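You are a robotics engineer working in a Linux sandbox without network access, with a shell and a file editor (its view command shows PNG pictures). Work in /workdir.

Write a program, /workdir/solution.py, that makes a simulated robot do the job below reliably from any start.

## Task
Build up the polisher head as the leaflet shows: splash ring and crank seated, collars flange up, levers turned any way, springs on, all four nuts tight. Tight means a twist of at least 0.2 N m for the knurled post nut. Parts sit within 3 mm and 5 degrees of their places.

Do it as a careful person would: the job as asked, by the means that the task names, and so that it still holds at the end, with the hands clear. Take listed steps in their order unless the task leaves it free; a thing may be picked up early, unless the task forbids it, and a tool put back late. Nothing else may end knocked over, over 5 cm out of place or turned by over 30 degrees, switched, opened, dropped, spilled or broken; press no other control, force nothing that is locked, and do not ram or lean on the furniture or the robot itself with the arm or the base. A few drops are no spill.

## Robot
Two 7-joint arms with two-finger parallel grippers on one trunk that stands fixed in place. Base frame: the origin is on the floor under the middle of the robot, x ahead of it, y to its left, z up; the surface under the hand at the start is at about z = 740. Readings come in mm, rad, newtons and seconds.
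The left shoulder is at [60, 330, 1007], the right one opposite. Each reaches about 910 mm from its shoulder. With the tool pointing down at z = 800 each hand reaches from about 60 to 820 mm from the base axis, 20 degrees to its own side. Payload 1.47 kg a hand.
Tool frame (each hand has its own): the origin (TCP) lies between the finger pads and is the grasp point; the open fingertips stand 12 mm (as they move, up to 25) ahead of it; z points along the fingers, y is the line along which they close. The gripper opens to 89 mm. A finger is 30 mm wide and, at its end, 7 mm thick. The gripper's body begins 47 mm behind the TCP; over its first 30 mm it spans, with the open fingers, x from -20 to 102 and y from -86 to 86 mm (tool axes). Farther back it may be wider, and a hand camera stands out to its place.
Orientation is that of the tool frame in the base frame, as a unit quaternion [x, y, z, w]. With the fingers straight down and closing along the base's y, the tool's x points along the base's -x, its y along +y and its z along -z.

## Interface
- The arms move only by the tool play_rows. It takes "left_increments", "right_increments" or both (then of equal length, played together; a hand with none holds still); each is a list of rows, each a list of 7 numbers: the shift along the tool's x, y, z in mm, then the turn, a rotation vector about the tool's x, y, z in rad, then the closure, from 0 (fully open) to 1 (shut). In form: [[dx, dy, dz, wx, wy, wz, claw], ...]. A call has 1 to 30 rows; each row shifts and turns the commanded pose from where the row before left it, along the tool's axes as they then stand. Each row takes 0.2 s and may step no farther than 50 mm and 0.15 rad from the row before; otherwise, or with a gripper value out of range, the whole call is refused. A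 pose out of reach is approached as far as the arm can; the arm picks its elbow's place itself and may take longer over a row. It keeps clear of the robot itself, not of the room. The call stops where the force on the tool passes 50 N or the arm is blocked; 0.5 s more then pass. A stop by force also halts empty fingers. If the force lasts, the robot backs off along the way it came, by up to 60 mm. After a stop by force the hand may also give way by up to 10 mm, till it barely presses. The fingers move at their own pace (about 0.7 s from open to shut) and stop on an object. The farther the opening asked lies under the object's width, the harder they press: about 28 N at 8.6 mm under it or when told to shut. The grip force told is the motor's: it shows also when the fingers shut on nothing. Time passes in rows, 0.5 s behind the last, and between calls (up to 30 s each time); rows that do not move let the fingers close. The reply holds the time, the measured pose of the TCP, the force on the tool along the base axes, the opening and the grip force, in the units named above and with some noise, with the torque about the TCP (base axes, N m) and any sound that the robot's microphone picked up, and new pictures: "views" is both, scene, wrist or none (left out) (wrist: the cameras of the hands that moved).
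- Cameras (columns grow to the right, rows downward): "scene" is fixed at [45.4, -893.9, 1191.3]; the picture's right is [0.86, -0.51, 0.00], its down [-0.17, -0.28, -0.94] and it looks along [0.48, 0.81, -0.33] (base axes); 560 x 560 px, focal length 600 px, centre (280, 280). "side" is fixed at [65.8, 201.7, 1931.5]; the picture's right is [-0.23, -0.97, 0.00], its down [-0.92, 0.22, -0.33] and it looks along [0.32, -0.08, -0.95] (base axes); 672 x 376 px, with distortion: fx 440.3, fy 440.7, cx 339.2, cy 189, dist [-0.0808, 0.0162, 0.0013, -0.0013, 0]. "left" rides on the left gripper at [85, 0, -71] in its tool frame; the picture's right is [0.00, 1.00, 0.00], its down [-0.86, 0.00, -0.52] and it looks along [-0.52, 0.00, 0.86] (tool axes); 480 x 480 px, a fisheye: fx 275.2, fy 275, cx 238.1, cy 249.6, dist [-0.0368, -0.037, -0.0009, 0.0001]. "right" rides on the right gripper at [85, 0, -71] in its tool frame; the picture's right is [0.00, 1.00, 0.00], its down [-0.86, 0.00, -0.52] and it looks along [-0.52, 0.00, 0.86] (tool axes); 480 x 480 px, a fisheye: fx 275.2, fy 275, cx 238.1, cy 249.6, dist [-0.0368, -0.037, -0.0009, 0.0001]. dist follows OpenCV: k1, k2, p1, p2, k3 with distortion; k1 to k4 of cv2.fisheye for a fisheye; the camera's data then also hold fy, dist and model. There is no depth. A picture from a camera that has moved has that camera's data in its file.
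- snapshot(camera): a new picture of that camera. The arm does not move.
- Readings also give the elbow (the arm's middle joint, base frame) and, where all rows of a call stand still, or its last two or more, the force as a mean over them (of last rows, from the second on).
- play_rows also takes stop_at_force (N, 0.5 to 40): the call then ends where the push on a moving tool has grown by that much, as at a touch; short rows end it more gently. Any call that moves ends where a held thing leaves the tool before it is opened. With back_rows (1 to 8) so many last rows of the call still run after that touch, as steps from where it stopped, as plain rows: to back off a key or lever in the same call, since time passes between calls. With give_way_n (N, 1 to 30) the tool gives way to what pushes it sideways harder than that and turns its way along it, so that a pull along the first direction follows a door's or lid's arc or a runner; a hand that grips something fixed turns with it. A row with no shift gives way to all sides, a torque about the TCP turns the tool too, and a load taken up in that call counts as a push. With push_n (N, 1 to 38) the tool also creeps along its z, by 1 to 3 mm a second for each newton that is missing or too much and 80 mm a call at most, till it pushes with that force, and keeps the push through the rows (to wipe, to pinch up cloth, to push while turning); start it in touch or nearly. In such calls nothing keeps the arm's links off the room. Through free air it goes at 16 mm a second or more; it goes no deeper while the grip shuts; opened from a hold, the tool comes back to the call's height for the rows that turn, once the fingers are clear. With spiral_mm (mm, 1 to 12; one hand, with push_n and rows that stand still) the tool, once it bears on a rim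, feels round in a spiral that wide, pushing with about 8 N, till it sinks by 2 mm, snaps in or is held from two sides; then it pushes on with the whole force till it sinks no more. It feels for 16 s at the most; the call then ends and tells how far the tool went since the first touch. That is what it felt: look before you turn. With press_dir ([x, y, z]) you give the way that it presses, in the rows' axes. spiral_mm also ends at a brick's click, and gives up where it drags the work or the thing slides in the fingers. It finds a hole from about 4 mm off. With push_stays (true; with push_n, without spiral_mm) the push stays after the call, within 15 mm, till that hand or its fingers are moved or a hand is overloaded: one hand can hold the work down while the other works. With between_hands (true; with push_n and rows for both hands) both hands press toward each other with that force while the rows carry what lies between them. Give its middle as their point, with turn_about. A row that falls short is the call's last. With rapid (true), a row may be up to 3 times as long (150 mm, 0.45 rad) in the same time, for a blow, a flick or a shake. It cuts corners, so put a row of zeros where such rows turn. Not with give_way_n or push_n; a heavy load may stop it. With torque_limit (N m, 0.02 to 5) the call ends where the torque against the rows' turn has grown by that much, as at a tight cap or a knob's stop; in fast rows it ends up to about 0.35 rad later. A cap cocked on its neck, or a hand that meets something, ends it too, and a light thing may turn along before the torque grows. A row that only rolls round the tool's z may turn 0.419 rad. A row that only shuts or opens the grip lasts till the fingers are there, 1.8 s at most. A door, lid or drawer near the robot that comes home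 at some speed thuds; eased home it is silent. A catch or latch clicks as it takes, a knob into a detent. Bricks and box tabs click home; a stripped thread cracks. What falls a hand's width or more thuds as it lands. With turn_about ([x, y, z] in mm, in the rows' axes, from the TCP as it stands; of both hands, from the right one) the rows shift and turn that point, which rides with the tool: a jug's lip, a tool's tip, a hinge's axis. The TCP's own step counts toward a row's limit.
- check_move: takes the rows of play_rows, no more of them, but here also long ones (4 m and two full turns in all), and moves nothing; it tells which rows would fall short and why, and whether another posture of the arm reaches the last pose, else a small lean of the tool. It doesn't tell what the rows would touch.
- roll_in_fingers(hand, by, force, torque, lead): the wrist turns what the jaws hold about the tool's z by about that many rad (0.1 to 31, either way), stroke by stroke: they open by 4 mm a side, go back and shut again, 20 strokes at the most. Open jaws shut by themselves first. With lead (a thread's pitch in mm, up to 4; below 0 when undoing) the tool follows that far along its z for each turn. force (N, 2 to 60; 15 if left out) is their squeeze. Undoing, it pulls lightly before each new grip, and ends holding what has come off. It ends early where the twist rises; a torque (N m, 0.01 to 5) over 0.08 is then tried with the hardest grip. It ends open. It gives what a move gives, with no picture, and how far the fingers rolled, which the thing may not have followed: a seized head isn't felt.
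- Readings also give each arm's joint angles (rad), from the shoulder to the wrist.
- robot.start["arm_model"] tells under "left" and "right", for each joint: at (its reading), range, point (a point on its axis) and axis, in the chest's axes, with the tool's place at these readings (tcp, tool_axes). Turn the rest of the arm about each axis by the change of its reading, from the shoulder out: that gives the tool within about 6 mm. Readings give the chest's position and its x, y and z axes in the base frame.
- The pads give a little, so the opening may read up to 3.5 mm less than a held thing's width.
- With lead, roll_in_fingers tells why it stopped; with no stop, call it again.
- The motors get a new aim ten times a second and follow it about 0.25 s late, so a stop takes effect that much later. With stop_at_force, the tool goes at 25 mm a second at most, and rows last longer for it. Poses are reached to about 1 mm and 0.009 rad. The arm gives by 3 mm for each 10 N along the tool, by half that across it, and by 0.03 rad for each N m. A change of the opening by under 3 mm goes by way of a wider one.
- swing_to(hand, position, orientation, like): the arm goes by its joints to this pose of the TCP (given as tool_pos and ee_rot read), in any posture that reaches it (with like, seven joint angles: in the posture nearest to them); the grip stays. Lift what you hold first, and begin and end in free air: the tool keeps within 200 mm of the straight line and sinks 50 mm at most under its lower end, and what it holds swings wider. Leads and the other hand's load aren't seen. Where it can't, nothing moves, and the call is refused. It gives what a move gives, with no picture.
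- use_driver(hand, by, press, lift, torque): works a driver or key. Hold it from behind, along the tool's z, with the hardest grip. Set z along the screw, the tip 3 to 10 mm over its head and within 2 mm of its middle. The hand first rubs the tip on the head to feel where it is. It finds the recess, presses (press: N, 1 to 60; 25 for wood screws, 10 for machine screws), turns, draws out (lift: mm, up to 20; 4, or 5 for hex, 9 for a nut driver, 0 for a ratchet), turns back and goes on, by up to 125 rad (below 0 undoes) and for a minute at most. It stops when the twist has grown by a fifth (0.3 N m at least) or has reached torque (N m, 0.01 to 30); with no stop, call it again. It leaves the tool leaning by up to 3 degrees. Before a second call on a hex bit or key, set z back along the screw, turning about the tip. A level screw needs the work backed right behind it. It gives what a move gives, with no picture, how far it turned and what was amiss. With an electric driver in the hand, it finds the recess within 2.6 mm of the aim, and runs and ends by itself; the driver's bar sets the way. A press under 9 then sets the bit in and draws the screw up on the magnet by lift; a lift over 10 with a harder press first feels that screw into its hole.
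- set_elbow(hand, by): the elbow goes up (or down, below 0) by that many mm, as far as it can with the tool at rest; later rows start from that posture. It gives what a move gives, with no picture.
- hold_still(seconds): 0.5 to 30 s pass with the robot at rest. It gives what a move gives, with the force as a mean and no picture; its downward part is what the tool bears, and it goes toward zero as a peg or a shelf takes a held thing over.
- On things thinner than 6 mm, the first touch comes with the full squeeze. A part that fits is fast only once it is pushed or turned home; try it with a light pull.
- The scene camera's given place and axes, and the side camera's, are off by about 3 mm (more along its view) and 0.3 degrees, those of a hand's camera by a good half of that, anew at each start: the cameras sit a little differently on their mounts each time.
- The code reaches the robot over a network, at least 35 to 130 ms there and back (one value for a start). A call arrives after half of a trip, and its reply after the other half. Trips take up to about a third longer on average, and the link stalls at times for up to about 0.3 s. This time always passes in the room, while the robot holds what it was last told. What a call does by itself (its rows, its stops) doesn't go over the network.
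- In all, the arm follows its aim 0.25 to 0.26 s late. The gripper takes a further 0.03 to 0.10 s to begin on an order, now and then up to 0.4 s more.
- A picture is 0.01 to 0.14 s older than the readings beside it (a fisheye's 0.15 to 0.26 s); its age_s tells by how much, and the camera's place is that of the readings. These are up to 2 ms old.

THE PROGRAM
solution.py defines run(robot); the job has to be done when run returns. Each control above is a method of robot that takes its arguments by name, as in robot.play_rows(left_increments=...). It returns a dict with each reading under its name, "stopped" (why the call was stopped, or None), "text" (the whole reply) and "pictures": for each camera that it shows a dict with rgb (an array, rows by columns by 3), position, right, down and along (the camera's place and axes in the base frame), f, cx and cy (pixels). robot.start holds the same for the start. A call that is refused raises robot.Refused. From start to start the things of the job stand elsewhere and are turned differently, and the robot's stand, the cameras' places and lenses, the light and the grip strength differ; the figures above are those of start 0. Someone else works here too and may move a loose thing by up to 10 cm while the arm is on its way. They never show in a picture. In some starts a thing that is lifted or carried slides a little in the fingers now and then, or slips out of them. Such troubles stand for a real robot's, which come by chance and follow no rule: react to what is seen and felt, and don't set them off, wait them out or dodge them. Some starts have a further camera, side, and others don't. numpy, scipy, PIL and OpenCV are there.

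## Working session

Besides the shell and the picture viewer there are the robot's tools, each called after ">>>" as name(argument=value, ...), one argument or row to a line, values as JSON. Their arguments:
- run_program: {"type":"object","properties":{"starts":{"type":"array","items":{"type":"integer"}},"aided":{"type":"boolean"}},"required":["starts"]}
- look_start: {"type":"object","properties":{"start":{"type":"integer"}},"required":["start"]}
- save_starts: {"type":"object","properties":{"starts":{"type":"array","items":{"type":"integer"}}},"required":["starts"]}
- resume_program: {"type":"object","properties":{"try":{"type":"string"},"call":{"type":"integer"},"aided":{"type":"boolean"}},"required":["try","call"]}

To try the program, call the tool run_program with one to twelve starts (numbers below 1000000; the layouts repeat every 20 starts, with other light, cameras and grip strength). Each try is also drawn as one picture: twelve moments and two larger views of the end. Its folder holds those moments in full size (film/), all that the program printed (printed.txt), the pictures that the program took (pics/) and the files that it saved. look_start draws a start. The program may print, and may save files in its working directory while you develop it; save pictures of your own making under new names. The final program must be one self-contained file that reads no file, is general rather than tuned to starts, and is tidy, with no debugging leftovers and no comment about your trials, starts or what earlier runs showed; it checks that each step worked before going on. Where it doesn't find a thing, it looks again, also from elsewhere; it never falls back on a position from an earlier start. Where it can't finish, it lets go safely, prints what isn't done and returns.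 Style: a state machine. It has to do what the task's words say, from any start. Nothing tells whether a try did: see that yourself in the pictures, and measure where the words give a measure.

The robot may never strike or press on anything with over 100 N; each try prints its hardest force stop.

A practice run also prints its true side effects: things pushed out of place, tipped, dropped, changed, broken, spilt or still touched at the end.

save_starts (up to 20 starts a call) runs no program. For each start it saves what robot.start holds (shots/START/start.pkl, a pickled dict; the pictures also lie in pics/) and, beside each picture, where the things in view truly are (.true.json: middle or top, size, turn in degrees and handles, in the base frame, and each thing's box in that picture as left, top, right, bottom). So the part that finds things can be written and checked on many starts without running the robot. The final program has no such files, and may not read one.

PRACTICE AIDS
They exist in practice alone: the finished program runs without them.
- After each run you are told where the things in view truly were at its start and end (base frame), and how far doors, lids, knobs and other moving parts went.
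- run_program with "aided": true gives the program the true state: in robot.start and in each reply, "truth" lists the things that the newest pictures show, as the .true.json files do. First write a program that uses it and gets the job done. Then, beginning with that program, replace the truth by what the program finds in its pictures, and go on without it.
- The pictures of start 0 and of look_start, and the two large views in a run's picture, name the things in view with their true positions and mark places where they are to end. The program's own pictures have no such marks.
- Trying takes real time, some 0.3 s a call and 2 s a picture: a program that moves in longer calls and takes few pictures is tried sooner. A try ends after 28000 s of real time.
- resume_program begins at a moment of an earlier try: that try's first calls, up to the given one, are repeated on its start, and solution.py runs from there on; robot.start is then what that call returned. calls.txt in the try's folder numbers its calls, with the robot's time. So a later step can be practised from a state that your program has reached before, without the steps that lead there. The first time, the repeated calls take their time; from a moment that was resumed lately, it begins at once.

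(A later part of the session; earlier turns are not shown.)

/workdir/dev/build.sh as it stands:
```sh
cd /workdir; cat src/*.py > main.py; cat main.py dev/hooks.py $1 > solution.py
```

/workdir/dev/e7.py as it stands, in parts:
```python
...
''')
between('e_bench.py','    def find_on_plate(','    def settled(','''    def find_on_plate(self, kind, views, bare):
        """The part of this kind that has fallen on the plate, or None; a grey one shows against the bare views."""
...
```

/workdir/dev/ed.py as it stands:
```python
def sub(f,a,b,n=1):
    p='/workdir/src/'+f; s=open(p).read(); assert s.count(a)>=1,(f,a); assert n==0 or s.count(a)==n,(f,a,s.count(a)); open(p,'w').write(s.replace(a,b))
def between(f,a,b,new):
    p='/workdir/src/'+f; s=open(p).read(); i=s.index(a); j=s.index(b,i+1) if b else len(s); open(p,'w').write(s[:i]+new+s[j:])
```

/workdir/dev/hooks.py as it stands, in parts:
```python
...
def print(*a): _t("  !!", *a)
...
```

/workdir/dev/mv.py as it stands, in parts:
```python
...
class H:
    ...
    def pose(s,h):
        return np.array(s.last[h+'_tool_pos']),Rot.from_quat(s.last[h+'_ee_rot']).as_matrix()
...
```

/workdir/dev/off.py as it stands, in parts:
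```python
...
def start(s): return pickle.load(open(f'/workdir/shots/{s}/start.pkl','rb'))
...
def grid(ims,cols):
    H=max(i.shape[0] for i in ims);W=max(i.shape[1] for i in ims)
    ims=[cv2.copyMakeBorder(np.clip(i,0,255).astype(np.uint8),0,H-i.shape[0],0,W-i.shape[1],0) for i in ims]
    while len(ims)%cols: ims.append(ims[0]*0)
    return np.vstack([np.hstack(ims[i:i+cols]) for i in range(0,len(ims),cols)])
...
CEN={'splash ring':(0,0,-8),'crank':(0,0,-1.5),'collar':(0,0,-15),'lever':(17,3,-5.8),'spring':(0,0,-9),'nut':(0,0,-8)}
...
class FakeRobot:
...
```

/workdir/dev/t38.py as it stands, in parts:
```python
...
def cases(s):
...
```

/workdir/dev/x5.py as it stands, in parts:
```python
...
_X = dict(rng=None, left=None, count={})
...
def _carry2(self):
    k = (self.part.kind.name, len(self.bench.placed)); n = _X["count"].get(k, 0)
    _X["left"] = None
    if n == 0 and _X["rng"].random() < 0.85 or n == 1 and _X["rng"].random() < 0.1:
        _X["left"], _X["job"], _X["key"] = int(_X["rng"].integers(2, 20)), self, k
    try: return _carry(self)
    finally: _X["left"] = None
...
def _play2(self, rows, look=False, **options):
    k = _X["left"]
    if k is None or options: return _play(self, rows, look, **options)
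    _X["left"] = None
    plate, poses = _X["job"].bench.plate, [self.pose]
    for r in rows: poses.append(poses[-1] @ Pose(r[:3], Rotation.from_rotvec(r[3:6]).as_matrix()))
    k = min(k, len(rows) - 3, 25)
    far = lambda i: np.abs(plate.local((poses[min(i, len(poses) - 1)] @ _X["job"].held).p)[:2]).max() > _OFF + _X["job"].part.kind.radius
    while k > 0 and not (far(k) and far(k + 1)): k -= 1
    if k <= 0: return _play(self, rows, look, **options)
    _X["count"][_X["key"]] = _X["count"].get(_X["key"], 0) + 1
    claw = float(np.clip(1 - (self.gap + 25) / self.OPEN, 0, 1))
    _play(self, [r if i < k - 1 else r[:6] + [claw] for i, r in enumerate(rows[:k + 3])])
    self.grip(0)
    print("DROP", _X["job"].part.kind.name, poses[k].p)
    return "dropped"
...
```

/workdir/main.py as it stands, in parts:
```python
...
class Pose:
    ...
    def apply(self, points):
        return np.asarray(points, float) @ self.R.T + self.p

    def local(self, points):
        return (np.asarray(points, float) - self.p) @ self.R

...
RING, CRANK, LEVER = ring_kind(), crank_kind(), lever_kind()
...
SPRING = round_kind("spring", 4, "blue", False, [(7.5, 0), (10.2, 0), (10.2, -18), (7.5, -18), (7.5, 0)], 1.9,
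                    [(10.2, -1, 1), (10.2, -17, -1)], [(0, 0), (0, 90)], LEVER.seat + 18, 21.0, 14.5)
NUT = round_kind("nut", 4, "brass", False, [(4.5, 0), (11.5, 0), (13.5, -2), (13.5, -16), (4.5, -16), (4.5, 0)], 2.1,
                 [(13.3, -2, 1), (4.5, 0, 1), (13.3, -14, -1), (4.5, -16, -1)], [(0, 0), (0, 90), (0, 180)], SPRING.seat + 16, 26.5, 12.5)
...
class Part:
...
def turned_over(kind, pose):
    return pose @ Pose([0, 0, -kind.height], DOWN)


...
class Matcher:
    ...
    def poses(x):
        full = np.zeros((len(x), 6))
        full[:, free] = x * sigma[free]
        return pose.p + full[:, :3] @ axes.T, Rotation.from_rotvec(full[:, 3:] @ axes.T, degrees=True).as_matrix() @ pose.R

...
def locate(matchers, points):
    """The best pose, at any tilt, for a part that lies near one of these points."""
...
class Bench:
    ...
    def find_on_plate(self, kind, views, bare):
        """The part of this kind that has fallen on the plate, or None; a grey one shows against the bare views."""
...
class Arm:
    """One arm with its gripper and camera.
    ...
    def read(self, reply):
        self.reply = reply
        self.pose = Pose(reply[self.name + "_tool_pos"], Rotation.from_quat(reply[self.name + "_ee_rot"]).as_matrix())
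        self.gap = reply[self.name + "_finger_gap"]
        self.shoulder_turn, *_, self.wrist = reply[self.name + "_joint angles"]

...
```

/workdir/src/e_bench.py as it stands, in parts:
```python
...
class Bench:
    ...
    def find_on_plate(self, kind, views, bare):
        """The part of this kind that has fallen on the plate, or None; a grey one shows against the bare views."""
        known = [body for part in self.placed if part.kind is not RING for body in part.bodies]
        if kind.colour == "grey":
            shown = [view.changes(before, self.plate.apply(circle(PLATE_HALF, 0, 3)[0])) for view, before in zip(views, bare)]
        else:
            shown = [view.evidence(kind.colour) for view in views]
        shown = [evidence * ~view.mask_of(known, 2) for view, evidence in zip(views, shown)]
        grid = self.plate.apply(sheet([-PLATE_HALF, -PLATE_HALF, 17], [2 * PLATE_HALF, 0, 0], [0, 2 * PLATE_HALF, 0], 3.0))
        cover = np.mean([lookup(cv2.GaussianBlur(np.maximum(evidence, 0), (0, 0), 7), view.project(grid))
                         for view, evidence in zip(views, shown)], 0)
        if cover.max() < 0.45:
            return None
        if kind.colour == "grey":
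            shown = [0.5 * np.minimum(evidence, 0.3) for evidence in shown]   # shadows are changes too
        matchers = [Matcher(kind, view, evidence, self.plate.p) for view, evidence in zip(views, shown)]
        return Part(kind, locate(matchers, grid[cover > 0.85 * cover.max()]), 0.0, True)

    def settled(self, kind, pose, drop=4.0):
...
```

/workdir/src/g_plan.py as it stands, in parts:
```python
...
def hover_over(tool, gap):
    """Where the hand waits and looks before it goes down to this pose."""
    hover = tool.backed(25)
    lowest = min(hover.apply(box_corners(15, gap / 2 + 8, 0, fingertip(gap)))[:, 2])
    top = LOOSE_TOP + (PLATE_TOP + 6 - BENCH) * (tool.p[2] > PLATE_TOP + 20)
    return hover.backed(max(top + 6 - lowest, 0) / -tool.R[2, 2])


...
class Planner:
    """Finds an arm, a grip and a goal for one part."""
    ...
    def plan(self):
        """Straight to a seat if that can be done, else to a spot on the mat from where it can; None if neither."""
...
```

```bash
cd /workdir; sed -i 's/tool.p\[2\] > PLATE_TOP + 20/tool.p[2] > PLATE_TOP + 15/' src/g_plan.py; python - <<'E'
s=open('/workdir/dev/x5.py').read()
s=s.replace('''    while k > 0 and not (far(k) and far(k + 1)): k -= 1
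''','''    over = [i for i in range(2, min(len(rows) - 3, 26)) if np.abs(plate.local((poses[i] @ _X["job"].held).p)[:2]).max() < 85]
    if over and _X["job"].part.kind is not RING and _X["rng"].random() < 0.6: k = over[0] + 1
    else:
        while k > 0 and not (far(k) and far(k + 1)): k -= 1
''').replace("< 0.85 or","< (0.8 if self.part.kind in (NUT, CRANK) else 0.5) or")
open('/workdir/dev/x6.py','w').write(s)
E
sh dev/build.sh dev/x6.py; cat > dev/t39.py <<'E'
from t38 import *
for s in (20,28,37):
  for s,kind,b,vs,prev,cl,t in cases(s):
    t0=time.time();p=b.find_on_plate(kind,vs,prev)
    print(s,kind.name,t['tilt'],p and (round(p.pose.tilt),(p.pose.apply(CEN[kind.name])-t['centre']).round()),round(time.time()-t0,1),end=' ')
    if p:
        b.loose.append(p);R=FakeRobot(start(s%20));R.check_move=lambda **k:'';arms=[Arm(R,'right'),Arm(R,'left')];t0=time.time()
        pl=Planner(b,arms,p,lambda a:None).plan();print(pl and (pl.seats,bool(pl.taker),round(pl.goal.tilt)),round(time.time()-t0,1))
E
cd dev; OMP_NUM_THREADS=1 python t39.py; cat dr.py
```

```text
20 crank 0 (1, array([0., 0., 0.])) 4.1 (True, False, 0) 0.2
20 lever 11 (12, array([ 1., -1., -1.])) 3.7 (True, False, 0) 0.1
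20 spring 180 (3, array([1., 0., 0.])) 2.1 (True, False, 0) 0.1
20 lever 104 (74, array([-14.,   8., -12.])) 3.8 (False, False, 25) 7.2
20 nut 180 (1, array([-0.,  0., -2.])) 2.4 (False, False, 0) 8.7
28 collar 79 (61, array([ 0., -2., -3.])) 2.9 (False, False, 0) 1.7
28 lever 1 (4, array([2., 1., 2.])) 3.7 (True, False, 0) 0.1
37 collar 0 (0, array([-0., -1.,  1.])) 3.0 (True, False, 0) 0.2
37 lever 83 (90, array([-0., -0.,  1.])) 3.7 (False, False, 42) 6.9
37 spring 180 (8, array([-0., -0.,  4.])) 2.0 (False, False, 0) 2.8
37 lever 127 (125, array([-1., -1., -5.])) 3.7 (False, False, 79) 6.1
import sys,glob,re
# dr.py run: per start, messages other than routine ones
for f in sorted(glob.glob('/workdir/runs/%03d_start*'%int(sys.argv[1]))):
    n=0;out=[];drops=0;last=None
    for l in open(f+'/trace.txt'):
        m=re.match(r'    (\d+) ',l)
        if m: n=int(m[1])
        if l.startswith('Traceback'): out.append('CRASH')
        if '!!' not in l: continue
        l=l.split('!! ')[1].strip()
        if l.startswith('DROP'): drops+=1;last=(n,l);continue
        if 'is in place' in l or 'aim: dropped' in l: continue
        l=re.sub(r'the (left|right) hand did not get to its aim: stopped in row \d+ \((left|right) hand\): ','',l)[:int(sys.argv[2]) if len(sys.argv)>2 else 60]
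        if out and out[-1][1]==l: out[-1][2]+=1
        else: out.append([n,l,1])
    print('==',f.split('start')[-1],drops,'drops; last',last)
    for o in out[-12:]: print('   ',*o)
```

```bash
cd /workdir; cat > dev/e8.py <<'E'
from ed import *
sub('e_bench.py','''        return Part(kind, locate(matchers, grid[cover > 0.85 * cover.max()]), 0.0, True)
''','''        pose = locate(matchers, grid[cover > 0.85 * cover.max()])
        return Part(kind, turned_over(kind, pose) if kind in (SPRING, NUT) and pose.tilt > 90 else pose, 0.0, True)
''')
E
cd dev; python e8.py; cd ..; sh dev/build.sh dev/x6.py; python -c "import solution"; rm -f trace.txt log.pkl; df -h /workdir | tail -1; du -sh runs
```

```text
/dev/vda        252G  5.9G   76G   8% /
4.4G	runs
```

>>> run_program(
  starts=[80,81,83,84,85,86,87,89,90,93,95,97],
  aided=true,
)

```text
start 80: the program ran to its end; ended at 428 s after 174 calls; force stops 0; side effects: head collar on the floor; picture: runs/025_start80/film.png
truly, at the start (base frame, mm): splash ring middle [459.0, 384.0, 748.0], turned 77.0 degrees; orbit crank middle [526.0, 575.0, 753.0], turned 32.0 degrees; post collar middle [287.0, 389.0, 755.0], turned -12.0 degrees; loose clamp lever middle [699.0, -215.0, 751.0], turned 150.0 degrees; pressure spring middle [324.0, 149.0, 749.0], turned 165.0 degrees; post collar middle [305.0, 206.0, 755.0], turned -178.0 degrees; loose clamp lever middle [304.0, -58.0, 751.0], turned -82.0 degrees; pressure spring middle [287.0, 58.0, 749.0], turned -119.0 degrees; post collar middle [299.0, 453.0, 755.0], turned 6.0 degrees; loose clamp lever middle [394.0, -275.0, 751.0], turned -95.0 degrees; pressure spring middle [623.0, -148.0, 749.0], turned 5.0 degrees; post collar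 middle [297.0, 295.0, 755.0], turned -155.0 degrees; loose clamp lever middle [584.0, -432.0, 751.0], turned -35.0 degrees; pressure spring middle [446.0, -139.0, 749.0], turned 173.0 degrees; knurled post nut middle [366.0, -127.0, 748.0], turned 147.0 degrees; knurled post nut middle [484.0, -344.0, 748.0], turned -100.0 degrees
truly, at the end (base frame, mm): splash ring middle [471.0, 70.0, 794.0], turned 41.0 degrees; orbit crank middle [472.0, 70.0, 805.0], turned -88.0 degrees; post collar middle [566.0, 164.0, 801.0], turned -40.0 degrees; loose clamp lever middle [699.0, -215.0, 751.0], turned 150.0 degrees; pressure spring middle [324.0, 149.0, 749.0], turned 165.0 degrees; post collar middle [378.0, -24.0, 801.0], turned 167.0 degrees; loose clamp lever middle [304.0, -58.0, 751.0], turned -82.0 degrees; pressure spring middle [287.0, 58.0, 749.0], turned -119.0 degrees; post collar middle [-440.0, 337.0, 14.0], turned 118.0 degrees; loose clamp lever middle [394.0, -275.0, 751.0], turned -95.0 degrees; pressure spring middle [623.0, -148.0, 749.0], turned 5.0 degrees; post collar middle [566.0, -24.0, 801.0], turned 175.0 degrees; loose clamp lever middle [584.0, -432.0, 751.0], turned -35.0 degrees; pressure spring middle [446.0, -139.0, 749.0], turned 173.0 degrees; knurled post nut middle [366.0, -127.0, 748.0], turned 147.0 degrees; knurled post nut middle [484.0, -344.0, 748.0], turned -100.0 degrees

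start 81: the program ran to its end; ended at 1942 s after 946 calls; force stops 0; side effects: head collar was dropped, not set down; head nut was dropped, not set down; head ring was dropped, not set down; picture: runs/025_start81/film.png
truly, at the start (base frame, mm): splash ring middle [590.0, 277.0, 748.0], turned -92.0 degrees; orbit crank middle [418.0, 444.0, 753.0], turned 144.0 degrees; post collar middle [402.0, 341.0, 755.0], turned -157.0 degrees; loose clamp lever middle [691.0, -248.0, 751.0], turned 25.0 degrees; pressure spring middle [369.0, -219.0, 749.0], turned 88.0 degrees; post collar middle [597.0, 475.0, 755.0], turned 34.0 degrees; loose clamp lever middle [352.0, -36.0, 751.0], turned -81.0 degrees; pressure spring middle [354.0, -117.0, 749.0], turned 60.0 degrees; post collar middle [372.0, 219.0, 755.0], turned -5.0 degrees; loose clamp lever middle [486.0, -414.0, 751.0], turned 21.0 degrees; pressure spring middle [681.0, -28.0, 749.0], turned 16.0 degrees; post collar middle [464.0, 267.0, 755.0], turned -85.0 degrees; loose clamp lever middle [498.0, -311.0, 751.0], turned 155.0 degrees; pressure spring middle [453.0, -235.0, 749.0], turned -108.0 degrees; knurled post nut middle [375.0, -411.0, 748.0], turned 61.0 degrees; knurled post nut middle [368.0, 90.0, 748.0], turned -79.0 degrees
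truly, at the end (base frame, mm): splash ring middle [523.0, 19.0, 794.0], turned -121.0 degrees; orbit crank middle [522.0, 20.0, 805.0], turned -90.0 degrees; post collar middle [428.0, -74.0, 801.0], turned 147.0 degrees; loose clamp lever middle [603.0, -64.0, 828.0], turned 132.0 degrees; pressure spring middle [429.0, -74.0, 844.0], turned 157.0 degrees; post collar middle [616.0, -74.0, 801.0], turned -30.0 degrees; loose clamp lever middle [436.0, -60.0, 828.0], turned 48.0 degrees; pressure spring middle [616.0, 114.0, 844.0], turned 91.0 degrees; post collar middle [428.0, 114.0, 801.0], turned -19.0 degrees; loose clamp lever middle [607.0, 100.0, 828.0], turned -136.0 degrees; pressure spring middle [429.0, 114.0, 844.0], turned 45.0 degrees; post collar middle [616.0, 114.0, 801.0], turned -99.0 degrees; loose clamp lever middle [442.0, 105.0, 828.0], turned -45.0 degrees; pressure spring middle [616.0, -74.0, 845.0], turned -92.0 degrees; knurled post nut middle [428.0, 114.0, 868.0], turned 25.0 degrees; knurled post nut middle [428.0, -74.0, 868.0], turned 73.0 degrees

start 83: the program ran to its end; ended at 578 s after 231 calls; force stops 0; side effects: none; picture: runs/025_start83/film.png
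truly, at the start (base frame, mm): splash ring middle [543.0, 270.0, 748.0], turned -171.0 degrees; orbit crank middle [391.0, 274.0, 753.0], turned -88.0 degrees; post collar middle [291.0, 380.0, 755.0], turned 169.0 degrees; loose clamp lever middle [375.0, -185.0, 751.0], turned 177.0 degrees; pressure spring middle [395.0, -379.0, 749.0], turned 98.0 degrees; post collar middle [313.0, 214.0, 755.0], turned -160.0 degrees; loose clamp lever middle [317.0, -413.0, 751.0], turned -30.0 degrees; pressure spring middle [653.0, -150.0, 749.0], turned -95.0 degrees; post collar middle [576.0, 484.0, 755.0], turned -29.0 degrees; loose clamp lever middle [515.0, -319.0, 763.0], turned 4.0 degrees; pressure spring middle [749.0, -391.0, 749.0], turned 20.0 degrees; post collar middle [492.0, 499.0, 755.0], turned 6.0 degrees; loose clamp lever middle [389.0, -566.0, 751.0], turned -90.0 degrees; pressure spring middle [480.0, -479.0, 749.0], turned 21.0 degrees; knurled post nut middle [575.0, -204.0, 748.0], turned 138.0 degrees; knurled post nut middle [621.0, -272.0, 748.0], turned -165.0 degrees
truly, at the end (base frame, mm): splash ring middle [473.0, -31.0, 794.0], turned 143.0 degrees; orbit crank middle [472.0, -30.0, 805.0], turned -89.0 degrees; post collar middle [566.0, 64.0, 801.0], turned 123.0 degrees; loose clamp lever middle [375.0, -185.0, 751.0], turned 177.0 degrees; pressure spring middle [395.0, -379.0, 749.0], turned 98.0 degrees; post collar middle [566.0, -124.0, 801.0], turned 153.0 degrees; loose clamp lever middle [317.0, -413.0, 751.0], turned -30.0 degrees; pressure spring middle [653.0, -150.0, 749.0], turned -95.0 degrees; post collar middle [378.0, 64.0, 801.0], turned -86.0 degrees; loose clamp lever middle [515.0, -319.0, 763.0], turned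 4.0 degrees; pressure spring middle [749.0, -391.0, 749.0], turned 20.0 degrees; post collar middle [700.0, -125.0, 755.0], turned -27.0 degrees; loose clamp lever middle [389.0, -566.0, 751.0], turned -90.0 degrees; pressure spring middle [480.0, -479.0, 749.0], turned 21.0 degrees; knurled post nut middle [575.0, -204.0, 748.0], turned 138.0 degrees; knurled post nut middle [621.0, -272.0, 748.0], turned -165.0 degrees

start 84: the program ran to its end; ended at 1403 s after 670 calls; force stops 0; side effects: head ring was dropped, not set down; head nut was dropped, not set down; head lever was dropped, not set down; head nut was dropped, not set down; head lever was dropped, not set down; picture: runs/025_start84/film.png
truly, at the start (base frame, mm): splash ring middle [699.0, 220.0, 748.0], turned -66.0 degrees; orbit crank middle [640.0, 454.0, 753.0], turned -51.0 degrees; post collar middle [369.0, 19.0, 755.0], turned -98.0 degrees; loose clamp lever middle [675.0, -356.0, 751.0], turned 38.0 degrees; pressure spring middle [415.0, -216.0, 749.0], turned 109.0 degrees; post collar middle [386.0, 128.0, 755.0], turned -103.0 degrees; loose clamp lever middle [647.0, -225.0, 751.0], turned 70.0 degrees; pressure spring middle [392.0, -468.0, 749.0], turned -19.0 degrees; post collar middle [390.0, 336.0, 755.0], turned -2.0 degrees; loose clamp lever middle [594.0, -515.0, 751.0], turned 61.0 degrees; pressure spring middle [684.0, -512.0, 749.0], turned -40.0 degrees; post collar middle [490.0, 210.0, 755.0], turned -27.0 degrees; loose clamp lever middle [385.0, -352.0, 751.0], turned -102.0 degrees; pressure spring middle [494.0, -231.0, 749.0], turned 122.0 degrees; knurled post nut middle [372.0, -220.0, 748.0], turned -174.0 degrees; knurled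 post nut middle [365.0, -114.0, 748.0], turned -6.0 degrees
truly, at the end (base frame, mm): splash ring middle [522.0, -29.0, 794.0], turned -50.0 degrees; orbit crank middle [522.0, -30.0, 805.0], turned -90.0 degrees; post collar middle [616.0, 64.0, 801.0], turned -84.0 degrees; loose clamp lever middle [601.0, 56.0, 828.0], turned -164.0 degrees; pressure spring middle [429.0, -124.0, 844.0], turned 177.0 degrees; post collar middle [428.0, -124.0, 801.0], turned -118.0 degrees; loose clamp lever middle [602.0, -115.0, 828.0], turned 133.0 degrees; pressure spring middle [428.0, 64.0, 844.0], turned 37.0 degrees; post collar middle [616.0, -124.0, 801.0], turned -8.0 degrees; loose clamp lever middle [442.0, 55.0, 828.0], turned -44.0 degrees; pressure spring middle [615.0, 64.0, 845.0], turned 13.0 degrees; post collar middle [428.0, 64.0, 801.0], turned -51.0 degrees; loose clamp lever middle [443.0, -117.0, 828.0], turned 14.0 degrees; pressure spring middle [616.0, -123.0, 844.0], turned 92.0 degrees; knurled post nut middle [616.0, 64.0, 868.0], turned 53.0 degrees; knurled post nut middle [428.0, 64.0, 868.0], turned -112.0 degrees

start 85: the program ran to its end; ended at 1665 s after 823 calls; force stops 0; side effects: head lever was dropped, not set down; head nut was dropped, not set down; head nut was dropped, not set down; head lever was dropped, not set down; head nut was dropped, not set down; head collar was dropped, not set down; picture: runs/025_start85/film.png
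truly, at the start (base frame, mm): splash ring middle [630.0, 217.0, 748.0], turned 162.0 degrees; orbit crank middle [325.0, 469.0, 753.0], turned 155.0 degrees; post collar middle [331.0, 203.0, 755.0], turned -155.0 degrees; loose clamp lever middle [543.0, -259.0, 751.0], turned 170.0 degrees; pressure spring middle [596.0, 71.0, 749.0], turned 80.0 degrees; post collar middle [243.0, 179.0, 755.0], turned 54.0 degrees; loose clamp lever middle [558.0, -341.0, 751.0], turned 60.0 degrees; pressure spring middle [607.0, -164.0, 749.0], turned -78.0 degrees; post collar middle [370.0, 342.0, 755.0], turned -153.0 degrees; loose clamp lever middle [237.0, -401.0, 751.0], turned -93.0 degrees; pressure spring middle [343.0, -233.0, 749.0], turned 148.0 degrees; post collar middle [346.0, 130.0, 755.0], turned -88.0 degrees; loose clamp lever middle [362.0, -397.0, 751.0], turned -152.0 degrees; pressure spring middle [344.0, -462.0, 749.0], turned 57.0 degrees; knurled post nut middle [269.0, 111.0, 748.0], turned -122.0 degrees; knurled post nut middle [249.0, 20.0, 748.0], turned 111.0 degrees
truly, at the end (base frame, mm): splash ring middle [422.0, -29.0, 794.0], turned 118.0 degrees; orbit crank middle [422.0, -30.0, 805.0], turned -88.0 degrees; post collar middle [328.0, -124.0, 801.0], turned -172.0 degrees; loose clamp lever middle [502.0, -115.0, 828.0], turned 135.0 degrees; pressure spring middle [328.0, -124.0, 844.0], turned 51.0 degrees; post collar middle [328.0, 64.0, 801.0], turned 39.0 degrees; loose clamp lever middle [345.0, 63.0, 828.0], turned -16.0 degrees; pressure spring middle [516.0, -124.0, 844.0], turned -77.0 degrees; post collar middle [516.0, -124.0, 801.0], turned 148.0 degrees; loose clamp lever middle [337.0, -110.0, 828.0], turned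 47.0 degrees; pressure spring middle [329.0, 64.0, 844.0], turned 164.0 degrees; post collar middle [516.0, 64.0, 801.0], turned -103.0 degrees; loose clamp lever middle [507.0, 50.0, 828.0], turned -135.0 degrees; pressure spring middle [516.0, 63.0, 844.0], turned 135.0 degrees; knurled post nut middle [516.0, -124.0, 868.0], turned -165.0 degrees; knurled post nut middle [328.0, -124.0, 868.0], turned 54.0 degrees

start 86: the program ran to its end; ended at 764 s after 323 calls; force stops 0; side effects: head collar was dropped, not set down; head lever was dropped, not set down; head crank was dropped, not set down; head collar was dropped, not set down; head lever was dropped, not set down; picture: runs/025_start86/film.png
truly, at the start (base frame, mm): splash ring middle [549.0, 475.0, 748.0], turned 91.0 degrees; orbit crank middle [350.0, 627.0, 753.0], turned -167.0 degrees; post collar middle [267.0, 479.0, 755.0], turned -72.0 degrees; loose clamp lever middle [259.0, 43.0, 751.0], turned -74.0 degrees; pressure spring middle [239.0, -27.0, 749.0], turned 167.0 degrees; post collar middle [545.0, 681.0, 755.0], turned 7.0 degrees; loose clamp lever middle [494.0, -32.0, 764.0], turned -2.0 degrees; pressure spring middle [375.0, -111.0, 749.0], turned 138.0 degrees; post collar middle [414.0, 519.0, 755.0], turned 0.0 degrees; loose clamp lever middle [464.0, -271.0, 751.0], turned 80.0 degrees; pressure spring middle [414.0, 71.0, 749.0], turned 4.0 degrees; post collar middle [490.0, 616.0, 755.0], turned -124.0 degrees; loose clamp lever middle [573.0, -268.0, 751.0], turned 143.0 degrees; pressure spring middle [250.0, -103.0, 749.0], turned -107.0 degrees; knurled post nut middle [608.0, 197.0, 748.0], turned 101.0 degrees; knurled post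 nut middle [336.0, 51.0, 748.0], turned 55.0 degrees
truly, at the end (base frame, mm): splash ring middle [421.0, 220.0, 794.0], turned 62.0 degrees; orbit crank middle [422.0, 220.0, 805.0], turned -94.0 degrees; post collar middle [328.0, 314.0, 801.0], turned -112.0 degrees; loose clamp lever middle [342.0, 305.0, 828.0], turned -45.0 degrees; pressure spring middle [239.0, -27.0, 749.0], turned 167.0 degrees; post collar middle [516.0, 126.0, 801.0], turned -53.0 degrees; loose clamp lever middle [670.0, 87.0, 750.0], turned 78.0 degrees; pressure spring middle [375.0, -111.0, 749.0], turned 138.0 degrees; post collar middle [516.0, 314.0, 801.0], turned -10.0 degrees; loose clamp lever middle [507.0, 300.0, 828.0], turned -134.0 degrees; pressure spring middle [414.0, 71.0, 749.0], turned 4.0 degrees; post collar middle [328.0, 126.0, 801.0], turned 127.0 degrees; loose clamp lever middle [502.0, 135.0, 828.0], turned 133.0 degrees; pressure spring middle [250.0, -103.0, 749.0], turned -107.0 degrees; knurled post nut middle [608.0, 197.0, 748.0], turned 101.0 degrees; knurled post nut middle [336.0, 51.0, 748.0], turned 55.0 degrees

start 87: the program ran to its end; ended at 2168 s after 1079 calls; force stops 0; side effects: head collar was dropped, not set down; head nut was dropped, not set down; head collar was dropped, not set down; head lever was dropped, not set down; head collar was dropped, not set down; picture: runs/025_start87/film.png
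truly, at the start (base frame, mm): splash ring middle [558.0, 240.0, 748.0], turned -8.0 degrees; orbit crank middle [537.0, 402.0, 753.0], turned -112.0 degrees; post collar middle [354.0, 277.0, 755.0], turned 129.0 degrees; loose clamp lever middle [334.0, -284.0, 751.0], turned 136.0 degrees; pressure spring middle [268.0, -284.0, 749.0], turned -100.0 degrees; post collar middle [270.0, 286.0, 755.0], turned -88.0 degrees; loose clamp lever middle [347.0, -513.0, 751.0], turned 75.0 degrees; pressure spring middle [277.0, -82.0, 749.0], turned 176.0 degrees; post collar middle [286.0, 353.0, 755.0], turned 138.0 degrees; loose clamp lever middle [521.0, -263.0, 757.0], turned 3.0 degrees; pressure spring middle [599.0, -273.0, 749.0], turned 141.0 degrees; post collar middle [246.0, 464.0, 755.0], turned 67.0 degrees; loose clamp lever middle [574.0, -405.0, 751.0], turned 147.0 degrees; pressure spring middle [386.0, -182.0, 749.0], turned -29.0 degrees; knurled post nut middle [245.0, -217.0, 748.0], turned 98.0 degrees; knurled post nut middle [332.0, -180.0, 748.0], turned -122.0 degrees
truly, at the end (base frame, mm): splash ring middle [421.0, -30.0, 794.0], turned -52.0 degrees; orbit crank middle [422.0, -30.0, 805.0], turned -88.0 degrees; post collar middle [516.0, -124.0, 801.0], turned 87.0 degrees; loose clamp lever middle [333.0, -108.0, 828.0], turned 60.0 degrees; pressure spring middle [328.0, -124.0, 845.0], turned -101.0 degrees; post collar middle [516.0, 65.0, 801.0], turned -114.0 degrees; loose clamp lever middle [342.0, 55.0, 828.0], turned -44.0 degrees; pressure spring middle [328.0, 63.0, 844.0], turned -58.0 degrees; post collar middle [328.0, -124.0, 801.0], turned 131.0 degrees; loose clamp lever middle [502.0, -115.0, 828.0], turned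 136.0 degrees; pressure spring middle [515.0, -124.0, 844.0], turned 138.0 degrees; post collar middle [327.0, 64.0, 801.0], turned -24.0 degrees; loose clamp lever middle [506.0, 51.0, 828.0], turned -136.0 degrees; pressure spring middle [515.0, 64.0, 844.0], turned -11.0 degrees; knurled post nut middle [245.0, -217.0, 748.0], turned 98.0 degrees; knurled post nut middle [341.0, -221.0, 748.0], turned -121.0 degrees

start 89: the program ran to its end; ended at 1938 s after 712 calls; force stops 0; side effects: head nut was dropped, not set down; head lever was dropped, not set down; head collar was dropped, not set down; head nut was dropped, not set down; picture: runs/025_start89/film.png
truly, at the start (base frame, mm): splash ring middle [573.0, 252.0, 748.0], turned -80.0 degrees; orbit crank middle [417.0, 427.0, 753.0], turned -29.0 degrees; post collar middle [420.0, -202.0, 755.0], turned -47.0 degrees; loose clamp lever middle [466.0, -336.0, 751.0], turned 45.0 degrees; pressure spring middle [340.0, -288.0, 749.0], turned -98.0 degrees; post collar middle [290.0, -48.0, 755.0], turned -92.0 degrees; loose clamp lever middle [420.0, -471.0, 751.0], turned 122.0 degrees; pressure spring middle [696.0, -317.0, 749.0], turned -35.0 degrees; post collar middle [333.0, 407.0, 755.0], turned 60.0 degrees; loose clamp lever middle [737.0, -442.0, 751.0], turned -115.0 degrees; pressure spring middle [304.0, -430.0, 749.0], turned -41.0 degrees; post collar middle [368.0, 188.0, 755.0], turned -128.0 degrees; loose clamp lever middle [652.0, -437.0, 751.0], turned 85.0 degrees; pressure spring middle [359.0, -213.0, 749.0], turned 100.0 degrees; knurled post nut middle [666.0, -152.0, 748.0], turned -154.0 degrees; knurled post nut middle [417.0, -570.0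, 748.0], turned 27.0 degrees
truly, at the end (base frame, mm): splash ring middle [473.0, -30.0, 794.0], turned -126.0 degrees; orbit crank middle [472.0, -30.0, 805.0], turned -91.0 degrees; post collar middle [566.0, -125.0, 801.0], turned -34.0 degrees; loose clamp lever middle [551.0, -116.0, 828.0], turned 138.0 degrees; pressure spring middle [378.0, 64.0, 844.0], turned -54.0 degrees; post collar middle [566.0, 64.0, 801.0], turned -108.0 degrees; loose clamp lever middle [557.0, 50.0, 828.0], turned -136.0 degrees; pressure spring middle [566.0, -124.0, 844.0], turned -23.0 degrees; post collar middle [378.0, 64.0, 801.0], turned -39.0 degrees; loose clamp lever middle [383.0, -108.0, 828.0], turned 60.0 degrees; pressure spring middle [566.0, 63.0, 844.0], turned 20.0 degrees; post collar middle [378.0, -124.0, 801.0], turned -142.0 degrees; loose clamp lever middle [393.0, 57.0, 828.0], turned -36.0 degrees; pressure spring middle [378.0, -124.0, 845.0], turned 115.0 degrees; knurled post nut middle [378.0, -124.0, 868.0], turned -106.0 degrees; knurled post nut middle [576.0, -99.0, 794.0], turned -163.0 degrees

start 90: the program ran to its end; ended at 553 s after 228 calls; force stops 0; side effects: head collar on the floor; picture: runs/025_start90/film.png
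truly, at the start (base frame, mm): splash ring middle [496.0, 218.0, 748.0], turned -101.0 degrees; orbit crank middle [303.0, 302.0, 753.0], turned -98.0 degrees; post collar middle [262.0, 112.0, 755.0], turned -45.0 degrees; loose clamp lever middle [566.0, -456.0, 751.0], turned -27.0 degrees; pressure spring middle [587.0, -85.0, 749.0], turned -142.0 degrees; post collar middle [268.0, -32.0, 755.0], turned -114.0 degrees; loose clamp lever middle [410.0, -276.0, 754.0], turned -126.0 degrees; pressure spring middle [581.0, -300.0, 749.0], turned 115.0 degrees; post collar middle [251.0, 212.0, 755.0], turned 74.0 degrees; loose clamp lever middle [500.0, -190.0, 760.0], turned -173.0 degrees; pressure spring middle [513.0, -302.0, 749.0], turned 15.0 degrees; post collar middle [605.0, 420.0, 755.0], turned 129.0 degrees; loose clamp lever middle [258.0, -486.0, 751.0], turned -91.0 degrees; pressure spring middle [371.0, -477.0, 749.0], turned -101.0 degrees; knurled post nut middle [430.0, -383.0, 748.0], turned -14.0 degrees; knurled post nut middle [309.0, -239.0, 748.0], turned 56.0 degrees
truly, at the end (base frame, mm): splash ring middle [423.0, -30.0, 794.0], turned -117.0 degrees; orbit crank middle [422.0, -30.0, 805.0], turned -90.0 degrees; post collar middle [369.0, 589.0, 14.0], turned -7.0 degrees; loose clamp lever middle [566.0, -456.0, 751.0], turned -27.0 degrees; pressure spring middle [587.0, -85.0, 749.0], turned -142.0 degrees; post collar middle [516.0, -124.0, 801.0], turned -99.0 degrees; loose clamp lever middle [410.0, -276.0, 754.0], turned -126.0 degrees; pressure spring middle [581.0, -300.0, 749.0], turned 115.0 degrees; post collar middle [517.0, 64.0, 801.0], turned 43.0 degrees; loose clamp lever middle [500.0, -190.0, 760.0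], turned -173.0 degrees; pressure spring middle [513.0, -302.0, 749.0], turned 15.0 degrees; post collar middle [328.0, 64.0, 801.0], turned 76.0 degrees; loose clamp lever middle [258.0, -486.0, 751.0], turned -91.0 degrees; pressure spring middle [371.0, -477.0, 749.0], turned -101.0 degrees; knurled post nut middle [430.0, -383.0, 748.0], turned -14.0 degrees; knurled post nut middle [309.0, -239.0, 748.0], turned 56.0 degrees

start 93: the program ran to its end; ended at 1802 s after 700 calls; force stops 0; side effects: head nut was dropped, not set down; head nut was dropped, not set down; head collar was dropped, not set down; head nut was dropped, not set down; head collar was dropped, not set down; head crank was dropped, not set down; picture: runs/025_start93/film.png
truly, at the start (base frame, mm): splash ring middle [503.0, 364.0, 748.0], turned -4.0 degrees; orbit crank middle [361.0, 564.0, 753.0], turned -118.0 degrees; post collar middle [256.0, 37.0, 755.0], turned -142.0 degrees; loose clamp lever middle [250.0, -127.0, 751.0], turned 71.0 degrees; pressure spring middle [648.0, -159.0, 749.0], turned -168.0 degrees; post collar middle [366.0, 384.0, 755.0], turned -45.0 degrees; loose clamp lever middle [283.0, -267.0, 751.0], turned -111.0 degrees; pressure spring middle [269.0, 109.0, 749.0], turned 16.0 degrees; post collar middle [303.0, 398.0, 755.0], turned 144.0 degrees; loose clamp lever middle [521.0, -127.0, 754.0], turned 76.0 degrees; pressure spring middle [409.0, -333.0, 749.0], turned -89.0 degrees; post collar middle [268.0, 213.0, 755.0], turned 44.0 degrees; loose clamp lever middle [465.0, -256.0, 763.0], turned 1.0 degrees; pressure spring middle [383.0, -33.0, 749.0], turned -59.0 degrees; knurled post nut middle [316.0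, -88.0, 748.0], turned 55.0 degrees; knurled post nut middle [389.0, -157.0, 748.0], turned -3.0 degrees
truly, at the end (base frame, mm): splash ring middle [422.0, 119.0, 794.0], turned -34.0 degrees; orbit crank middle [422.0, 120.0, 805.0], turned -93.0 degrees; post collar middle [328.0, 214.0, 801.0], turned -175.0 degrees; loose clamp lever middle [336.0, 40.0, 828.0], turned 46.0 degrees; pressure spring middle [329.0, 214.0, 844.0], turned -123.0 degrees; post collar middle [515.0, 25.0, 801.0], turned -130.0 degrees; loose clamp lever middle [502.0, 35.0, 828.0], turned 133.0 degrees; pressure spring middle [516.0, 213.0, 844.0], turned 138.0 degrees; post collar middle [516.0, 213.0, 801.0], turned 101.0 degrees; loose clamp lever middle [507.0, 199.0, 828.0], turned -135.0 degrees; pressure spring middle [328.0, 26.0, 844.0], turned -40.0 degrees; post collar middle [328.0, 26.0, 801.0], turned 22.0 degrees; loose clamp lever middle [342.0, 205.0, 828.0], turned -46.0 degrees; pressure spring middle [516.0, 26.0, 844.0], turned -54.0 degrees; knurled post nut middle [516.0, 214.0, 868.0], turned -68.0 degrees; knurled post nut middle [328.0, 26.0, 868.0], turned -30.0 degrees

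start 95: the program ran to its end; ended at 1680 s after 899 calls; force stops 0; side effects: head lever was dropped, not set down; head nut was dropped, not set down; head nut was dropped, not set down; head lever was dropped, not set down; head nut was dropped, not set down; picture: runs/025_start95/film.png
truly, at the start (base frame, mm): splash ring middle [453.0, 218.0, 748.0], turned -98.0 degrees; orbit crank middle [547.0, 488.0, 753.0], turned -26.0 degrees; post collar middle [496.0, 377.0, 755.0], turned 120.0 degrees; loose clamp lever middle [592.0, -282.0, 751.0], turned -139.0 degrees; pressure spring middle [530.0, -190.0, 749.0], turned 61.0 degrees; post collar middle [329.0, 362.0, 755.0], turned 118.0 degrees; loose clamp lever middle [488.0, -342.0, 763.0], turned -50.0 degrees; pressure spring middle [312.0, -299.0, 749.0], turned -56.0 degrees; post collar middle [291.0, 187.0, 755.0], turned 107.0 degrees; loose clamp lever middle [322.0, -456.0, 751.0], turned -81.0 degrees; pressure spring middle [257.0, -339.0, 749.0], turned 36.0 degrees; post collar middle [383.0, 419.0, 755.0], turned 91.0 degrees; loose clamp lever middle [483.0, -492.0, 754.0], turned -28.0 degrees; pressure spring middle [250.0, -432.0, 749.0], turned 83.0 degrees; knurled post nut middle [268.0, -218.0, 748.0], turned -14.0 degrees; knurled post nut middle [423.0, -432.0, 748.0], turned -94.0 degrees
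truly, at the end (base frame, mm): splash ring middle [423.0, -30.0, 794.0], turned -112.0 degrees; orbit crank middle [422.0, -30.0, 805.0], turned -91.0 degrees; post collar middle [516.0, -124.0, 801.0], turned 75.0 degrees; loose clamp lever middle [502.0, -115.0, 828.0], turned 135.0 degrees; pressure spring middle [516.0, 63.0, 844.0], turned 92.0 degrees; post collar middle [516.0, 64.0, 801.0], turned 87.0 degrees; loose clamp lever middle [504.0, 52.0, 828.0], turned -149.0 degrees; pressure spring middle [328.0, 64.0, 844.0], turned -10.0 degrees; post collar middle [328.0, -124.0, 801.0], turned 70.0 degrees; loose clamp lever middle [342.0, 55.0, 828.0], turned -45.0 degrees; pressure spring middle [328.0, -124.0, 845.0], turned 26.0 degrees; post collar middle [328.0, 64.0, 801.0], turned 41.0 degrees; loose clamp lever middle [333.0, -108.0, 828.0], turned 58.0 degrees; pressure spring middle [516.0, -124.0, 844.0], turned 142.0 degrees; knurled post nut middle [333.0, -237.0, 754.0], turned -83.0 degrees; knurled post nut middle [516.0, 64.0, 868.0], turned -138.0 degrees

start 97: the program ran to its end; ended at 1301 s after 400 calls; force stops 0; side effects: none; picture: runs/025_start97/film.png
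truly, at the start (base frame, mm): splash ring middle [513.0, 338.0, 748.0], turned -16.0 degrees; orbit crank middle [278.0, 562.0, 753.0], turned 63.0 degrees; post collar middle [347.0, 386.0, 755.0], turned 120.0 degrees; loose clamp lever middle [583.0, -215.0, 751.0], turned 100.0 degrees; pressure spring middle [594.0, -93.0, 749.0], turned -70.0 degrees; post collar middle [293.0, 287.0, 755.0], turned -39.0 degrees; loose clamp lever middle [670.0, -263.0, 751.0], turned 68.0 degrees; pressure spring middle [430.0, -226.0, 749.0], turned 55.0 degrees; post collar middle [254.0, 429.0, 755.0], turned -176.0 degrees; loose clamp lever middle [397.0, -310.0, 751.0], turned -91.0 degrees; pressure spring middle [295.0, -76.0, 749.0], turned -47.0 degrees; post collar middle [256.0, 213.0, 755.0], turned -123.0 degrees; loose clamp lever middle [344.0, -397.0, 751.0], turned -87.0 degrees; pressure spring middle [350.0, -201.0, 749.0], turned -88.0 degrees; knurled post nut middle [417.0, -163.0, 748.0], turned -75.0 degrees; knurled post nut middle [427.0, -104.0, 748.0], turned 28.0 degrees
truly, at the end (base frame, mm): splash ring middle [422.0, 70.0, 794.0], turned -46.0 degrees; orbit crank middle [422.0, 70.0, 805.0], turned -90.0 degrees; post collar middle [516.0, 164.0, 801.0], turned 90.0 degrees; loose clamp lever middle [502.0, 156.0, 828.0], turned -163.0 degrees; pressure spring middle [594.0, -93.0, 749.0], turned -70.0 degrees; post collar middle [328.0, -24.0, 801.0], turned 76.0 degrees; loose clamp lever middle [342.0, 155.0, 828.0], turned -46.0 degrees; pressure spring middle [430.0, -226.0, 749.0], turned 55.0 degrees; post collar middle [516.0, -24.0, 801.0], turned 124.0 degrees; loose clamp lever middle [449.0, 43.0, 800.0], turned -128.0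 degrees; pressure spring middle [295.0, -76.0, 749.0], turned -47.0 degrees; post collar middle [328.0, 164.0, 801.0], turned -100.0 degrees; loose clamp lever middle [502.0, -15.0, 828.0], turned 134.0 degrees; pressure spring middle [350.0, -201.0, 749.0], turned -88.0 degrees; knurled post nut middle [417.0, -163.0, 748.0], turned -75.0 degrees; knurled post nut middle [427.0, -104.0, 748.0], turned 28.0 degrees
```

```bash
cd /workdir; python dev/dr.py 25 70
```

```text
== 80 3 drops; last (109, 'DROP collar [282.4 376.3 940. ]')
    85 a collar is not where it was 1
    174 not done: 1 x collar to put on, 4 x lever to put on, 4 x spring to put 1
== 81 12 drops; last (756, 'DROP nut [ 393.3 -157.4  890. ]')
    761 recover: the left hand did not get to its aim: left hand out of reach, 62
    946 not done: 1 x nut to put on 1
== 83 3 drops; last (148, 'DROP collar [552.   -7.8 940. ]')
    90 carry: the held thing left the tool; the commanded pose is now the mea 1
    231 not done: 1 x collar to put on, 4 x lever to put on, 4 x spring to put 1
== 84 11 drops; last (555, 'DROP nut [ 377.7 -282.9  850. ]')
    114 a collar is not where it was 1
    386 pull_nut: the nut is upside down 3
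    602 no way was found to pick up a nut 1
    670 the polisher head is built up 1
== 85 11 drops; last (518, 'DROP nut [ 278.8 -282.6  915. ]')
    101 grasp: the held thing left the tool; the commanded pose is now the mea 1
    232 no way was found to pick up a lever 5
    535 pull_nut: the nut is upside down 1
    551 carry: the held thing left the tool; the commanded pose is now the mea 1
    569 pull_nut: the nut is upside down 1
    580 a nut is not where it was 1
    595 pull_nut: the nut is upside down 1
    619 no way was found to pick up a nut 3
    722 pull_nut: the nut is upside down 1
    753 no way was found to pick up a nut 3
    822 not done: 1 x nut to put on 1
== 86 6 drops; last (225, 'DROP lever [503.3  15.9 915. ]')
    323 not done: 1 x lever to put on, 4 x spring to put on, 4 x nut to put on 1
== 87 14 drops; last (771, 'DROP nut [ 409.2 -218.7  850. ]')
    280 carry: the held thing left the tool; the commanded pose is now the mea 2
    633 seat: the spring does not go into its place 1
    671 grasp: the fingers closed to 26.2 mm, not on a spring 1
    803 set_down: the left hand did not get to its aim: left hand out of reach 1
    808 recover: the left hand did not get to its aim: left hand out of reach, 55
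    1079 finish: the left hand did not get to its aim: left hand out of reach,  1
    1079 not done: 3 x nut to put on 1
== 89 11 drops; last (566, 'DROP nut [ 432.7 -214.5  850. ]')
    586 pull_nut: the nut is upside down 1
    667 no way was found to pick up a nut 8
    712 not done: 1 x nut to put on 1
== 90 5 drops; last (159, 'DROP collar [521.8 462.  940. ]')
    71 a collar is not where it seemed to be 2
    205 grasp: the fingers closed to 0.0 mm, not on a collar 1
    212 a collar is not where it seemed to be 2
    228 not done: 1 x collar to put on, 4 x lever to put on, 4 x spring to put 1
== 93 13 drops; last (675, 'DROP nut [365.7 -82.5 915. ]')
    131 a collar is not where it was 1
    259 a lever is not where it seemed to be 1
    359 no way was found to pick up a lever 4
    700 the polisher head is built up 1
== 95 10 drops; last (493, 'DROP nut [ 266.5 -218.9  915. ]')
    16 a splash ring is not where it was 2
    226 no way was found to pick up a lever 1
    527 pull_nut: the nut is upside down 1
    560 no way was found to pick up a nut 3
    664 pull_nut: the nut is upside down 1
    691 no way was found to pick up a nut 3
    800 pull_nut: the nut is upside down 1
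    830 no way was found to pick up a nut 3
    899 not done: 1 x nut to put on 1
== 97 5 drops; last (290, 'DROP lever [ 567.4 -104.8  915. ]')
    126 a collar is not where it was 1
    357 no way was found to pick up a lever 8
    400 not done: 1 x lever to put on, 4 x spring to put on, 4 x nut to put on 1
```

```bash
cd /workdir; cat dev/st.sh dev/tr.sh; sh dev/tr.sh 025 81 750 768 230 | head -50; echo; sh dev/tr.sh 025 87 796 810 230 | head -40
```

```text
#!/bin/sh
# st.sh run start [from to]: states only
awk -v a=${3:-0} -v b=${4:-99999} '/^    [0-9]/{n=$1} n>=a&&n<=b&&!/^    [0-9]/&&!/^(choose|grasp|  held|  cpu|put_aside|set_down|carry)/{print n, $0}' /workdir/runs/$(printf %03d $1)_start$2/trace.txt | sed 's/  */ /g; s/\. / /g' | cut -c1-${5:-130}
#!/bin/sh
# tr.sh run start from to  (call numbers)
f=/workdir/runs/$(printf %03d $1)_start$2/trace.txt
awk -v a=$3 -v b=$4 '/^    [0-9]/{n=$1} n>=a&&n<=b' $f | sed "s/, / /g; s/  */ /g; s/'//g; s/stop_at_force/saf/; s/stopped in row/SR/; s/ (left hand)//; s/ (right hand)//; s/the force on the tool changed by as much.*/touch/; s/ j7 / j/" | cut -c1-${5:-150}
awk: fatal: cannot open file `/workdir/runs/021_start81/trace.txt' for reading: No such file or directory
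awk: fatal: cannot open file `/workdir/runs/021_start87/trace.txt' for reading: No such file or directory
```

```bash
cd /workdir; sh dev/tr.sh 25 81 750 764 230 | head -40; echo; sh dev/tr.sh 25 87 796 809 230 | head -40
```

```text
 750 1735s l n24 [338.4 -126.4 815.3] F [-0.2 0.3 0.5] Tz 0.01 g 39.6 j1 0.6 j-0.8 PIC 
 plan left MAT [ 385.1 -157.8 760.4] tilt 24 open 39.5 square False
 cpu 2.9
grasp 1735s nut [ 382.2 -155.9 753.5] tilt 90 yaw 134 f0.5
 751 1736s l n2 [339.7 -125.5 815.6] F [-1.1 -0.1 -0.3] Tz 0.04 g 39.6 j1 0.6 j-0.8 
 752 1739s l n14 {saf: 6.0} [378.8 -158.4 770.6] F [0.3 -0.1 0.4] Tz 0.0 g 39.6 j1 0.7 j-0.8 
 753 1740s l n1 [378.9 -158.1 770.4] F [-0.2 0.3 0.5] Tz 0.0 g 26.6 j1 0.7 j-0.8 
 754 1742s l n4 [364.8 -146.6 784.6] F [1.0 -0.1 -0.5] Tz 0.01 g 26.6 j1 0.7 j-0.8 
carry 1742s nut [ 382.2 -155.9 753.5] tilt 90 yaw 134 f0.5
 755 1745s l n15 [390.2 -157.9 889.5] F [0.0 0.3 0.5] Tz 0.03 g 52.0 j1 0.8 j-2.3 
 756 1746s l n1 [390.2 -157.9 889.5] F [0.0 -0.4 0.2] Tz 0.0 g 0.0 j1 0.8 j-2.3 
 !! DROP nut [ 393.3 -157.4 890. ]
 !! carry: the left hand did not get to its aim: dropped
recover 1746s nut [ 382.2 -155.9 753.5] tilt 90 yaw 134 f0.5
 757 1748s l n3 [390.2 -157.9 889.5] F [0.4 -0.4 -0.2] Tz -0.02 g 0.0 j1 0.8 j-2.3 
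 758 1749s l n1 [390.2 -157.9 889.5] F [-0.4 0.2 0.6] Tz -0.04 g 39.7 j1 0.8 j-2.3 
 759 1750s l n4 [388.1 -153.3 914.3] F [-0.3 0.4 -0.4] Tz 0.0 g 39.7 j1 0.7 j-2.3 
 760 1751s l n3 [388.1 -153.4 914.5] F [0.3 0.5 -1.1] Tz -0.01 g 39.7 j1 0.7 j-2.3 
 761 1752s l n4 [387.8 -152.9 915.4] F [1.5 0.6 0.0] Tz -0.01 g 88.7 j1 0.7 j-2.2 PIC 
 !! recover: the left hand did not get to its aim: left hand out of reach approached as far as the arm can: row 1 (row 1: joint 6 at its end (1 is at the shoulder); short by 22.0 mm and 0.07 rad)
recover 1752s nut [ 382.2 -155.9 753.5] tilt 90 yaw 134 f1.5
 762 1754s l n3 [388.0 -152.9 915.4] F [-0.4 0.0 0.4] Tz -0.04 g 88.7 j1 0.8 j-2.3 
 763 1755s l n3 [386.9 -151.0 925.1] F [-1.3 0.9 0.1] Tz 0.02 g 88.7 j1 0.7 j-2.2 
 764 1756s l n3 [386.5 -151.0 927.0] F [-1.5 0.2 0.9] Tz 0.02 g 88.7 j1 0.7 j-2.2 PIC 
 !! recover: the left hand did not get to its aim: left hand out of reach approached as far as the arm can: row 1 (row 1: joint 6 at its end (1 is at the shoulder); short by 33.0 mm and 0.14 rad)
recover 1756s nut [ 382.2 -155.9 753.5] tilt 90 yaw 134 f2.5

 796 1896s l n13 {saf: 6.0} [298.5 -281.3 770.6] F [0.1 -0.8 0.0] Tz 0.01 g 39.7 j1 1.4 j-0.1 
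 797 1897s l n1 [298.5 -281.2 770.5] F [-0.5 -0.2 -1.1] Tz -0.05 g 26.7 j1 1.4 j-0.1 
 798 1898s l n4 [289.8 -266.2 784.4] F [-0.1 -0.8 -0.2] Tz -0.03 g 26.7 j1 1.5 j-0.1 
carry 1898s nut [ 301. -280.3 753.5] tilt 90 yaw 113 f0.0
 799 1904s l n22 [256.8 -283.4 813.7] F [-0.7 0.3 -0.3] Tz -0.02 g 26.7 j1 1.4 j-1.5 PIC 
 held [-13.1 -0. 11.2] d [ 1. -0. -1.3] [ 0.1 -0. -0.1]
set_down 1904s nut [ 301. -280.3 753.5] tilt 90 yaw 113 f0.0
 800 1907s l n8 {saf: 6.0} [257.7 -283.0 772.4] F [0.2 0.3 -0.9] Tz 0.0 g 26.7 j1 1.2 j-1.3 
 801 1908s l n4 {saf: 3.0} [256.9 -283.3 768.9] F [0.5 0.1 -0.9] Tz 0.01 g 26.7 j1 1.2 j-1.3 
 802 1909s l n1 [257.0 -283.3 769.0] F [0.1 0.4 -0.4] Tz 0.0 g 34.0 j1 1.2 j-1.3 
 803 1910s l n7 [252.1 -284.5 784.2] F [0.6 -0.8 0.1] Tz -0.01 g 34.0 j1 1.2 j-1.3 
 !! set_down: the left hand did not get to its aim: left hand out of reach approached as far as the arm can: row 3 (row 3: the arm would meet the robots body; short by 4.0 mm and 0.0 rad)
recover 1910s nut [ 272.3 -280.3 756. ] tilt 0 yaw 20 f0.5
 804 1912s l n3 [252.4 -284.4 784.0] F [0.6 0.1 -0.1] Tz 0.0 g 34.0 j1 1.2 j-1.3 
 805 1913s l n1 [252.4 -284.4 784.0] F [0.4 1.0 0.5] Tz 0.03 g 39.3 j1 1.2 j-1.3 
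 806 1914s l n4 [252.4 -284.4 784.0] F [-0.2 -0.4 0.0] Tz -0.01 g 39.3 j1 1.2 j-1.3 
 807 1914s l n14 [252.4 -284.4 784.0] F [-0.3 -0.5 -0.2] Tz -0.02 g 39.3 j1 1.2 j-1.3 
 808 1916s l n7 [252.3 -284.4 784.0] F [-0.1 0.0 -0.1] Tz 0.03 g 89.0 j1 1.2 j-1.3 PIC 
 !! recover: the left hand did not get to its aim: left hand out of reach approached as far as the arm can: row 1 (row 1: the arm would meet the robots body; short by 36.0 mm and 0.052 rad)
recover 1916s nut [ 272.3 -280.3 756. ] tilt 0 yaw 20 f1.5
 809 1917s l n3 [252.4 -284.4 784.0] F [0.2 0.7 0.6] Tz -0.03 g 89.0 j1 1.2 j-1.3 
```

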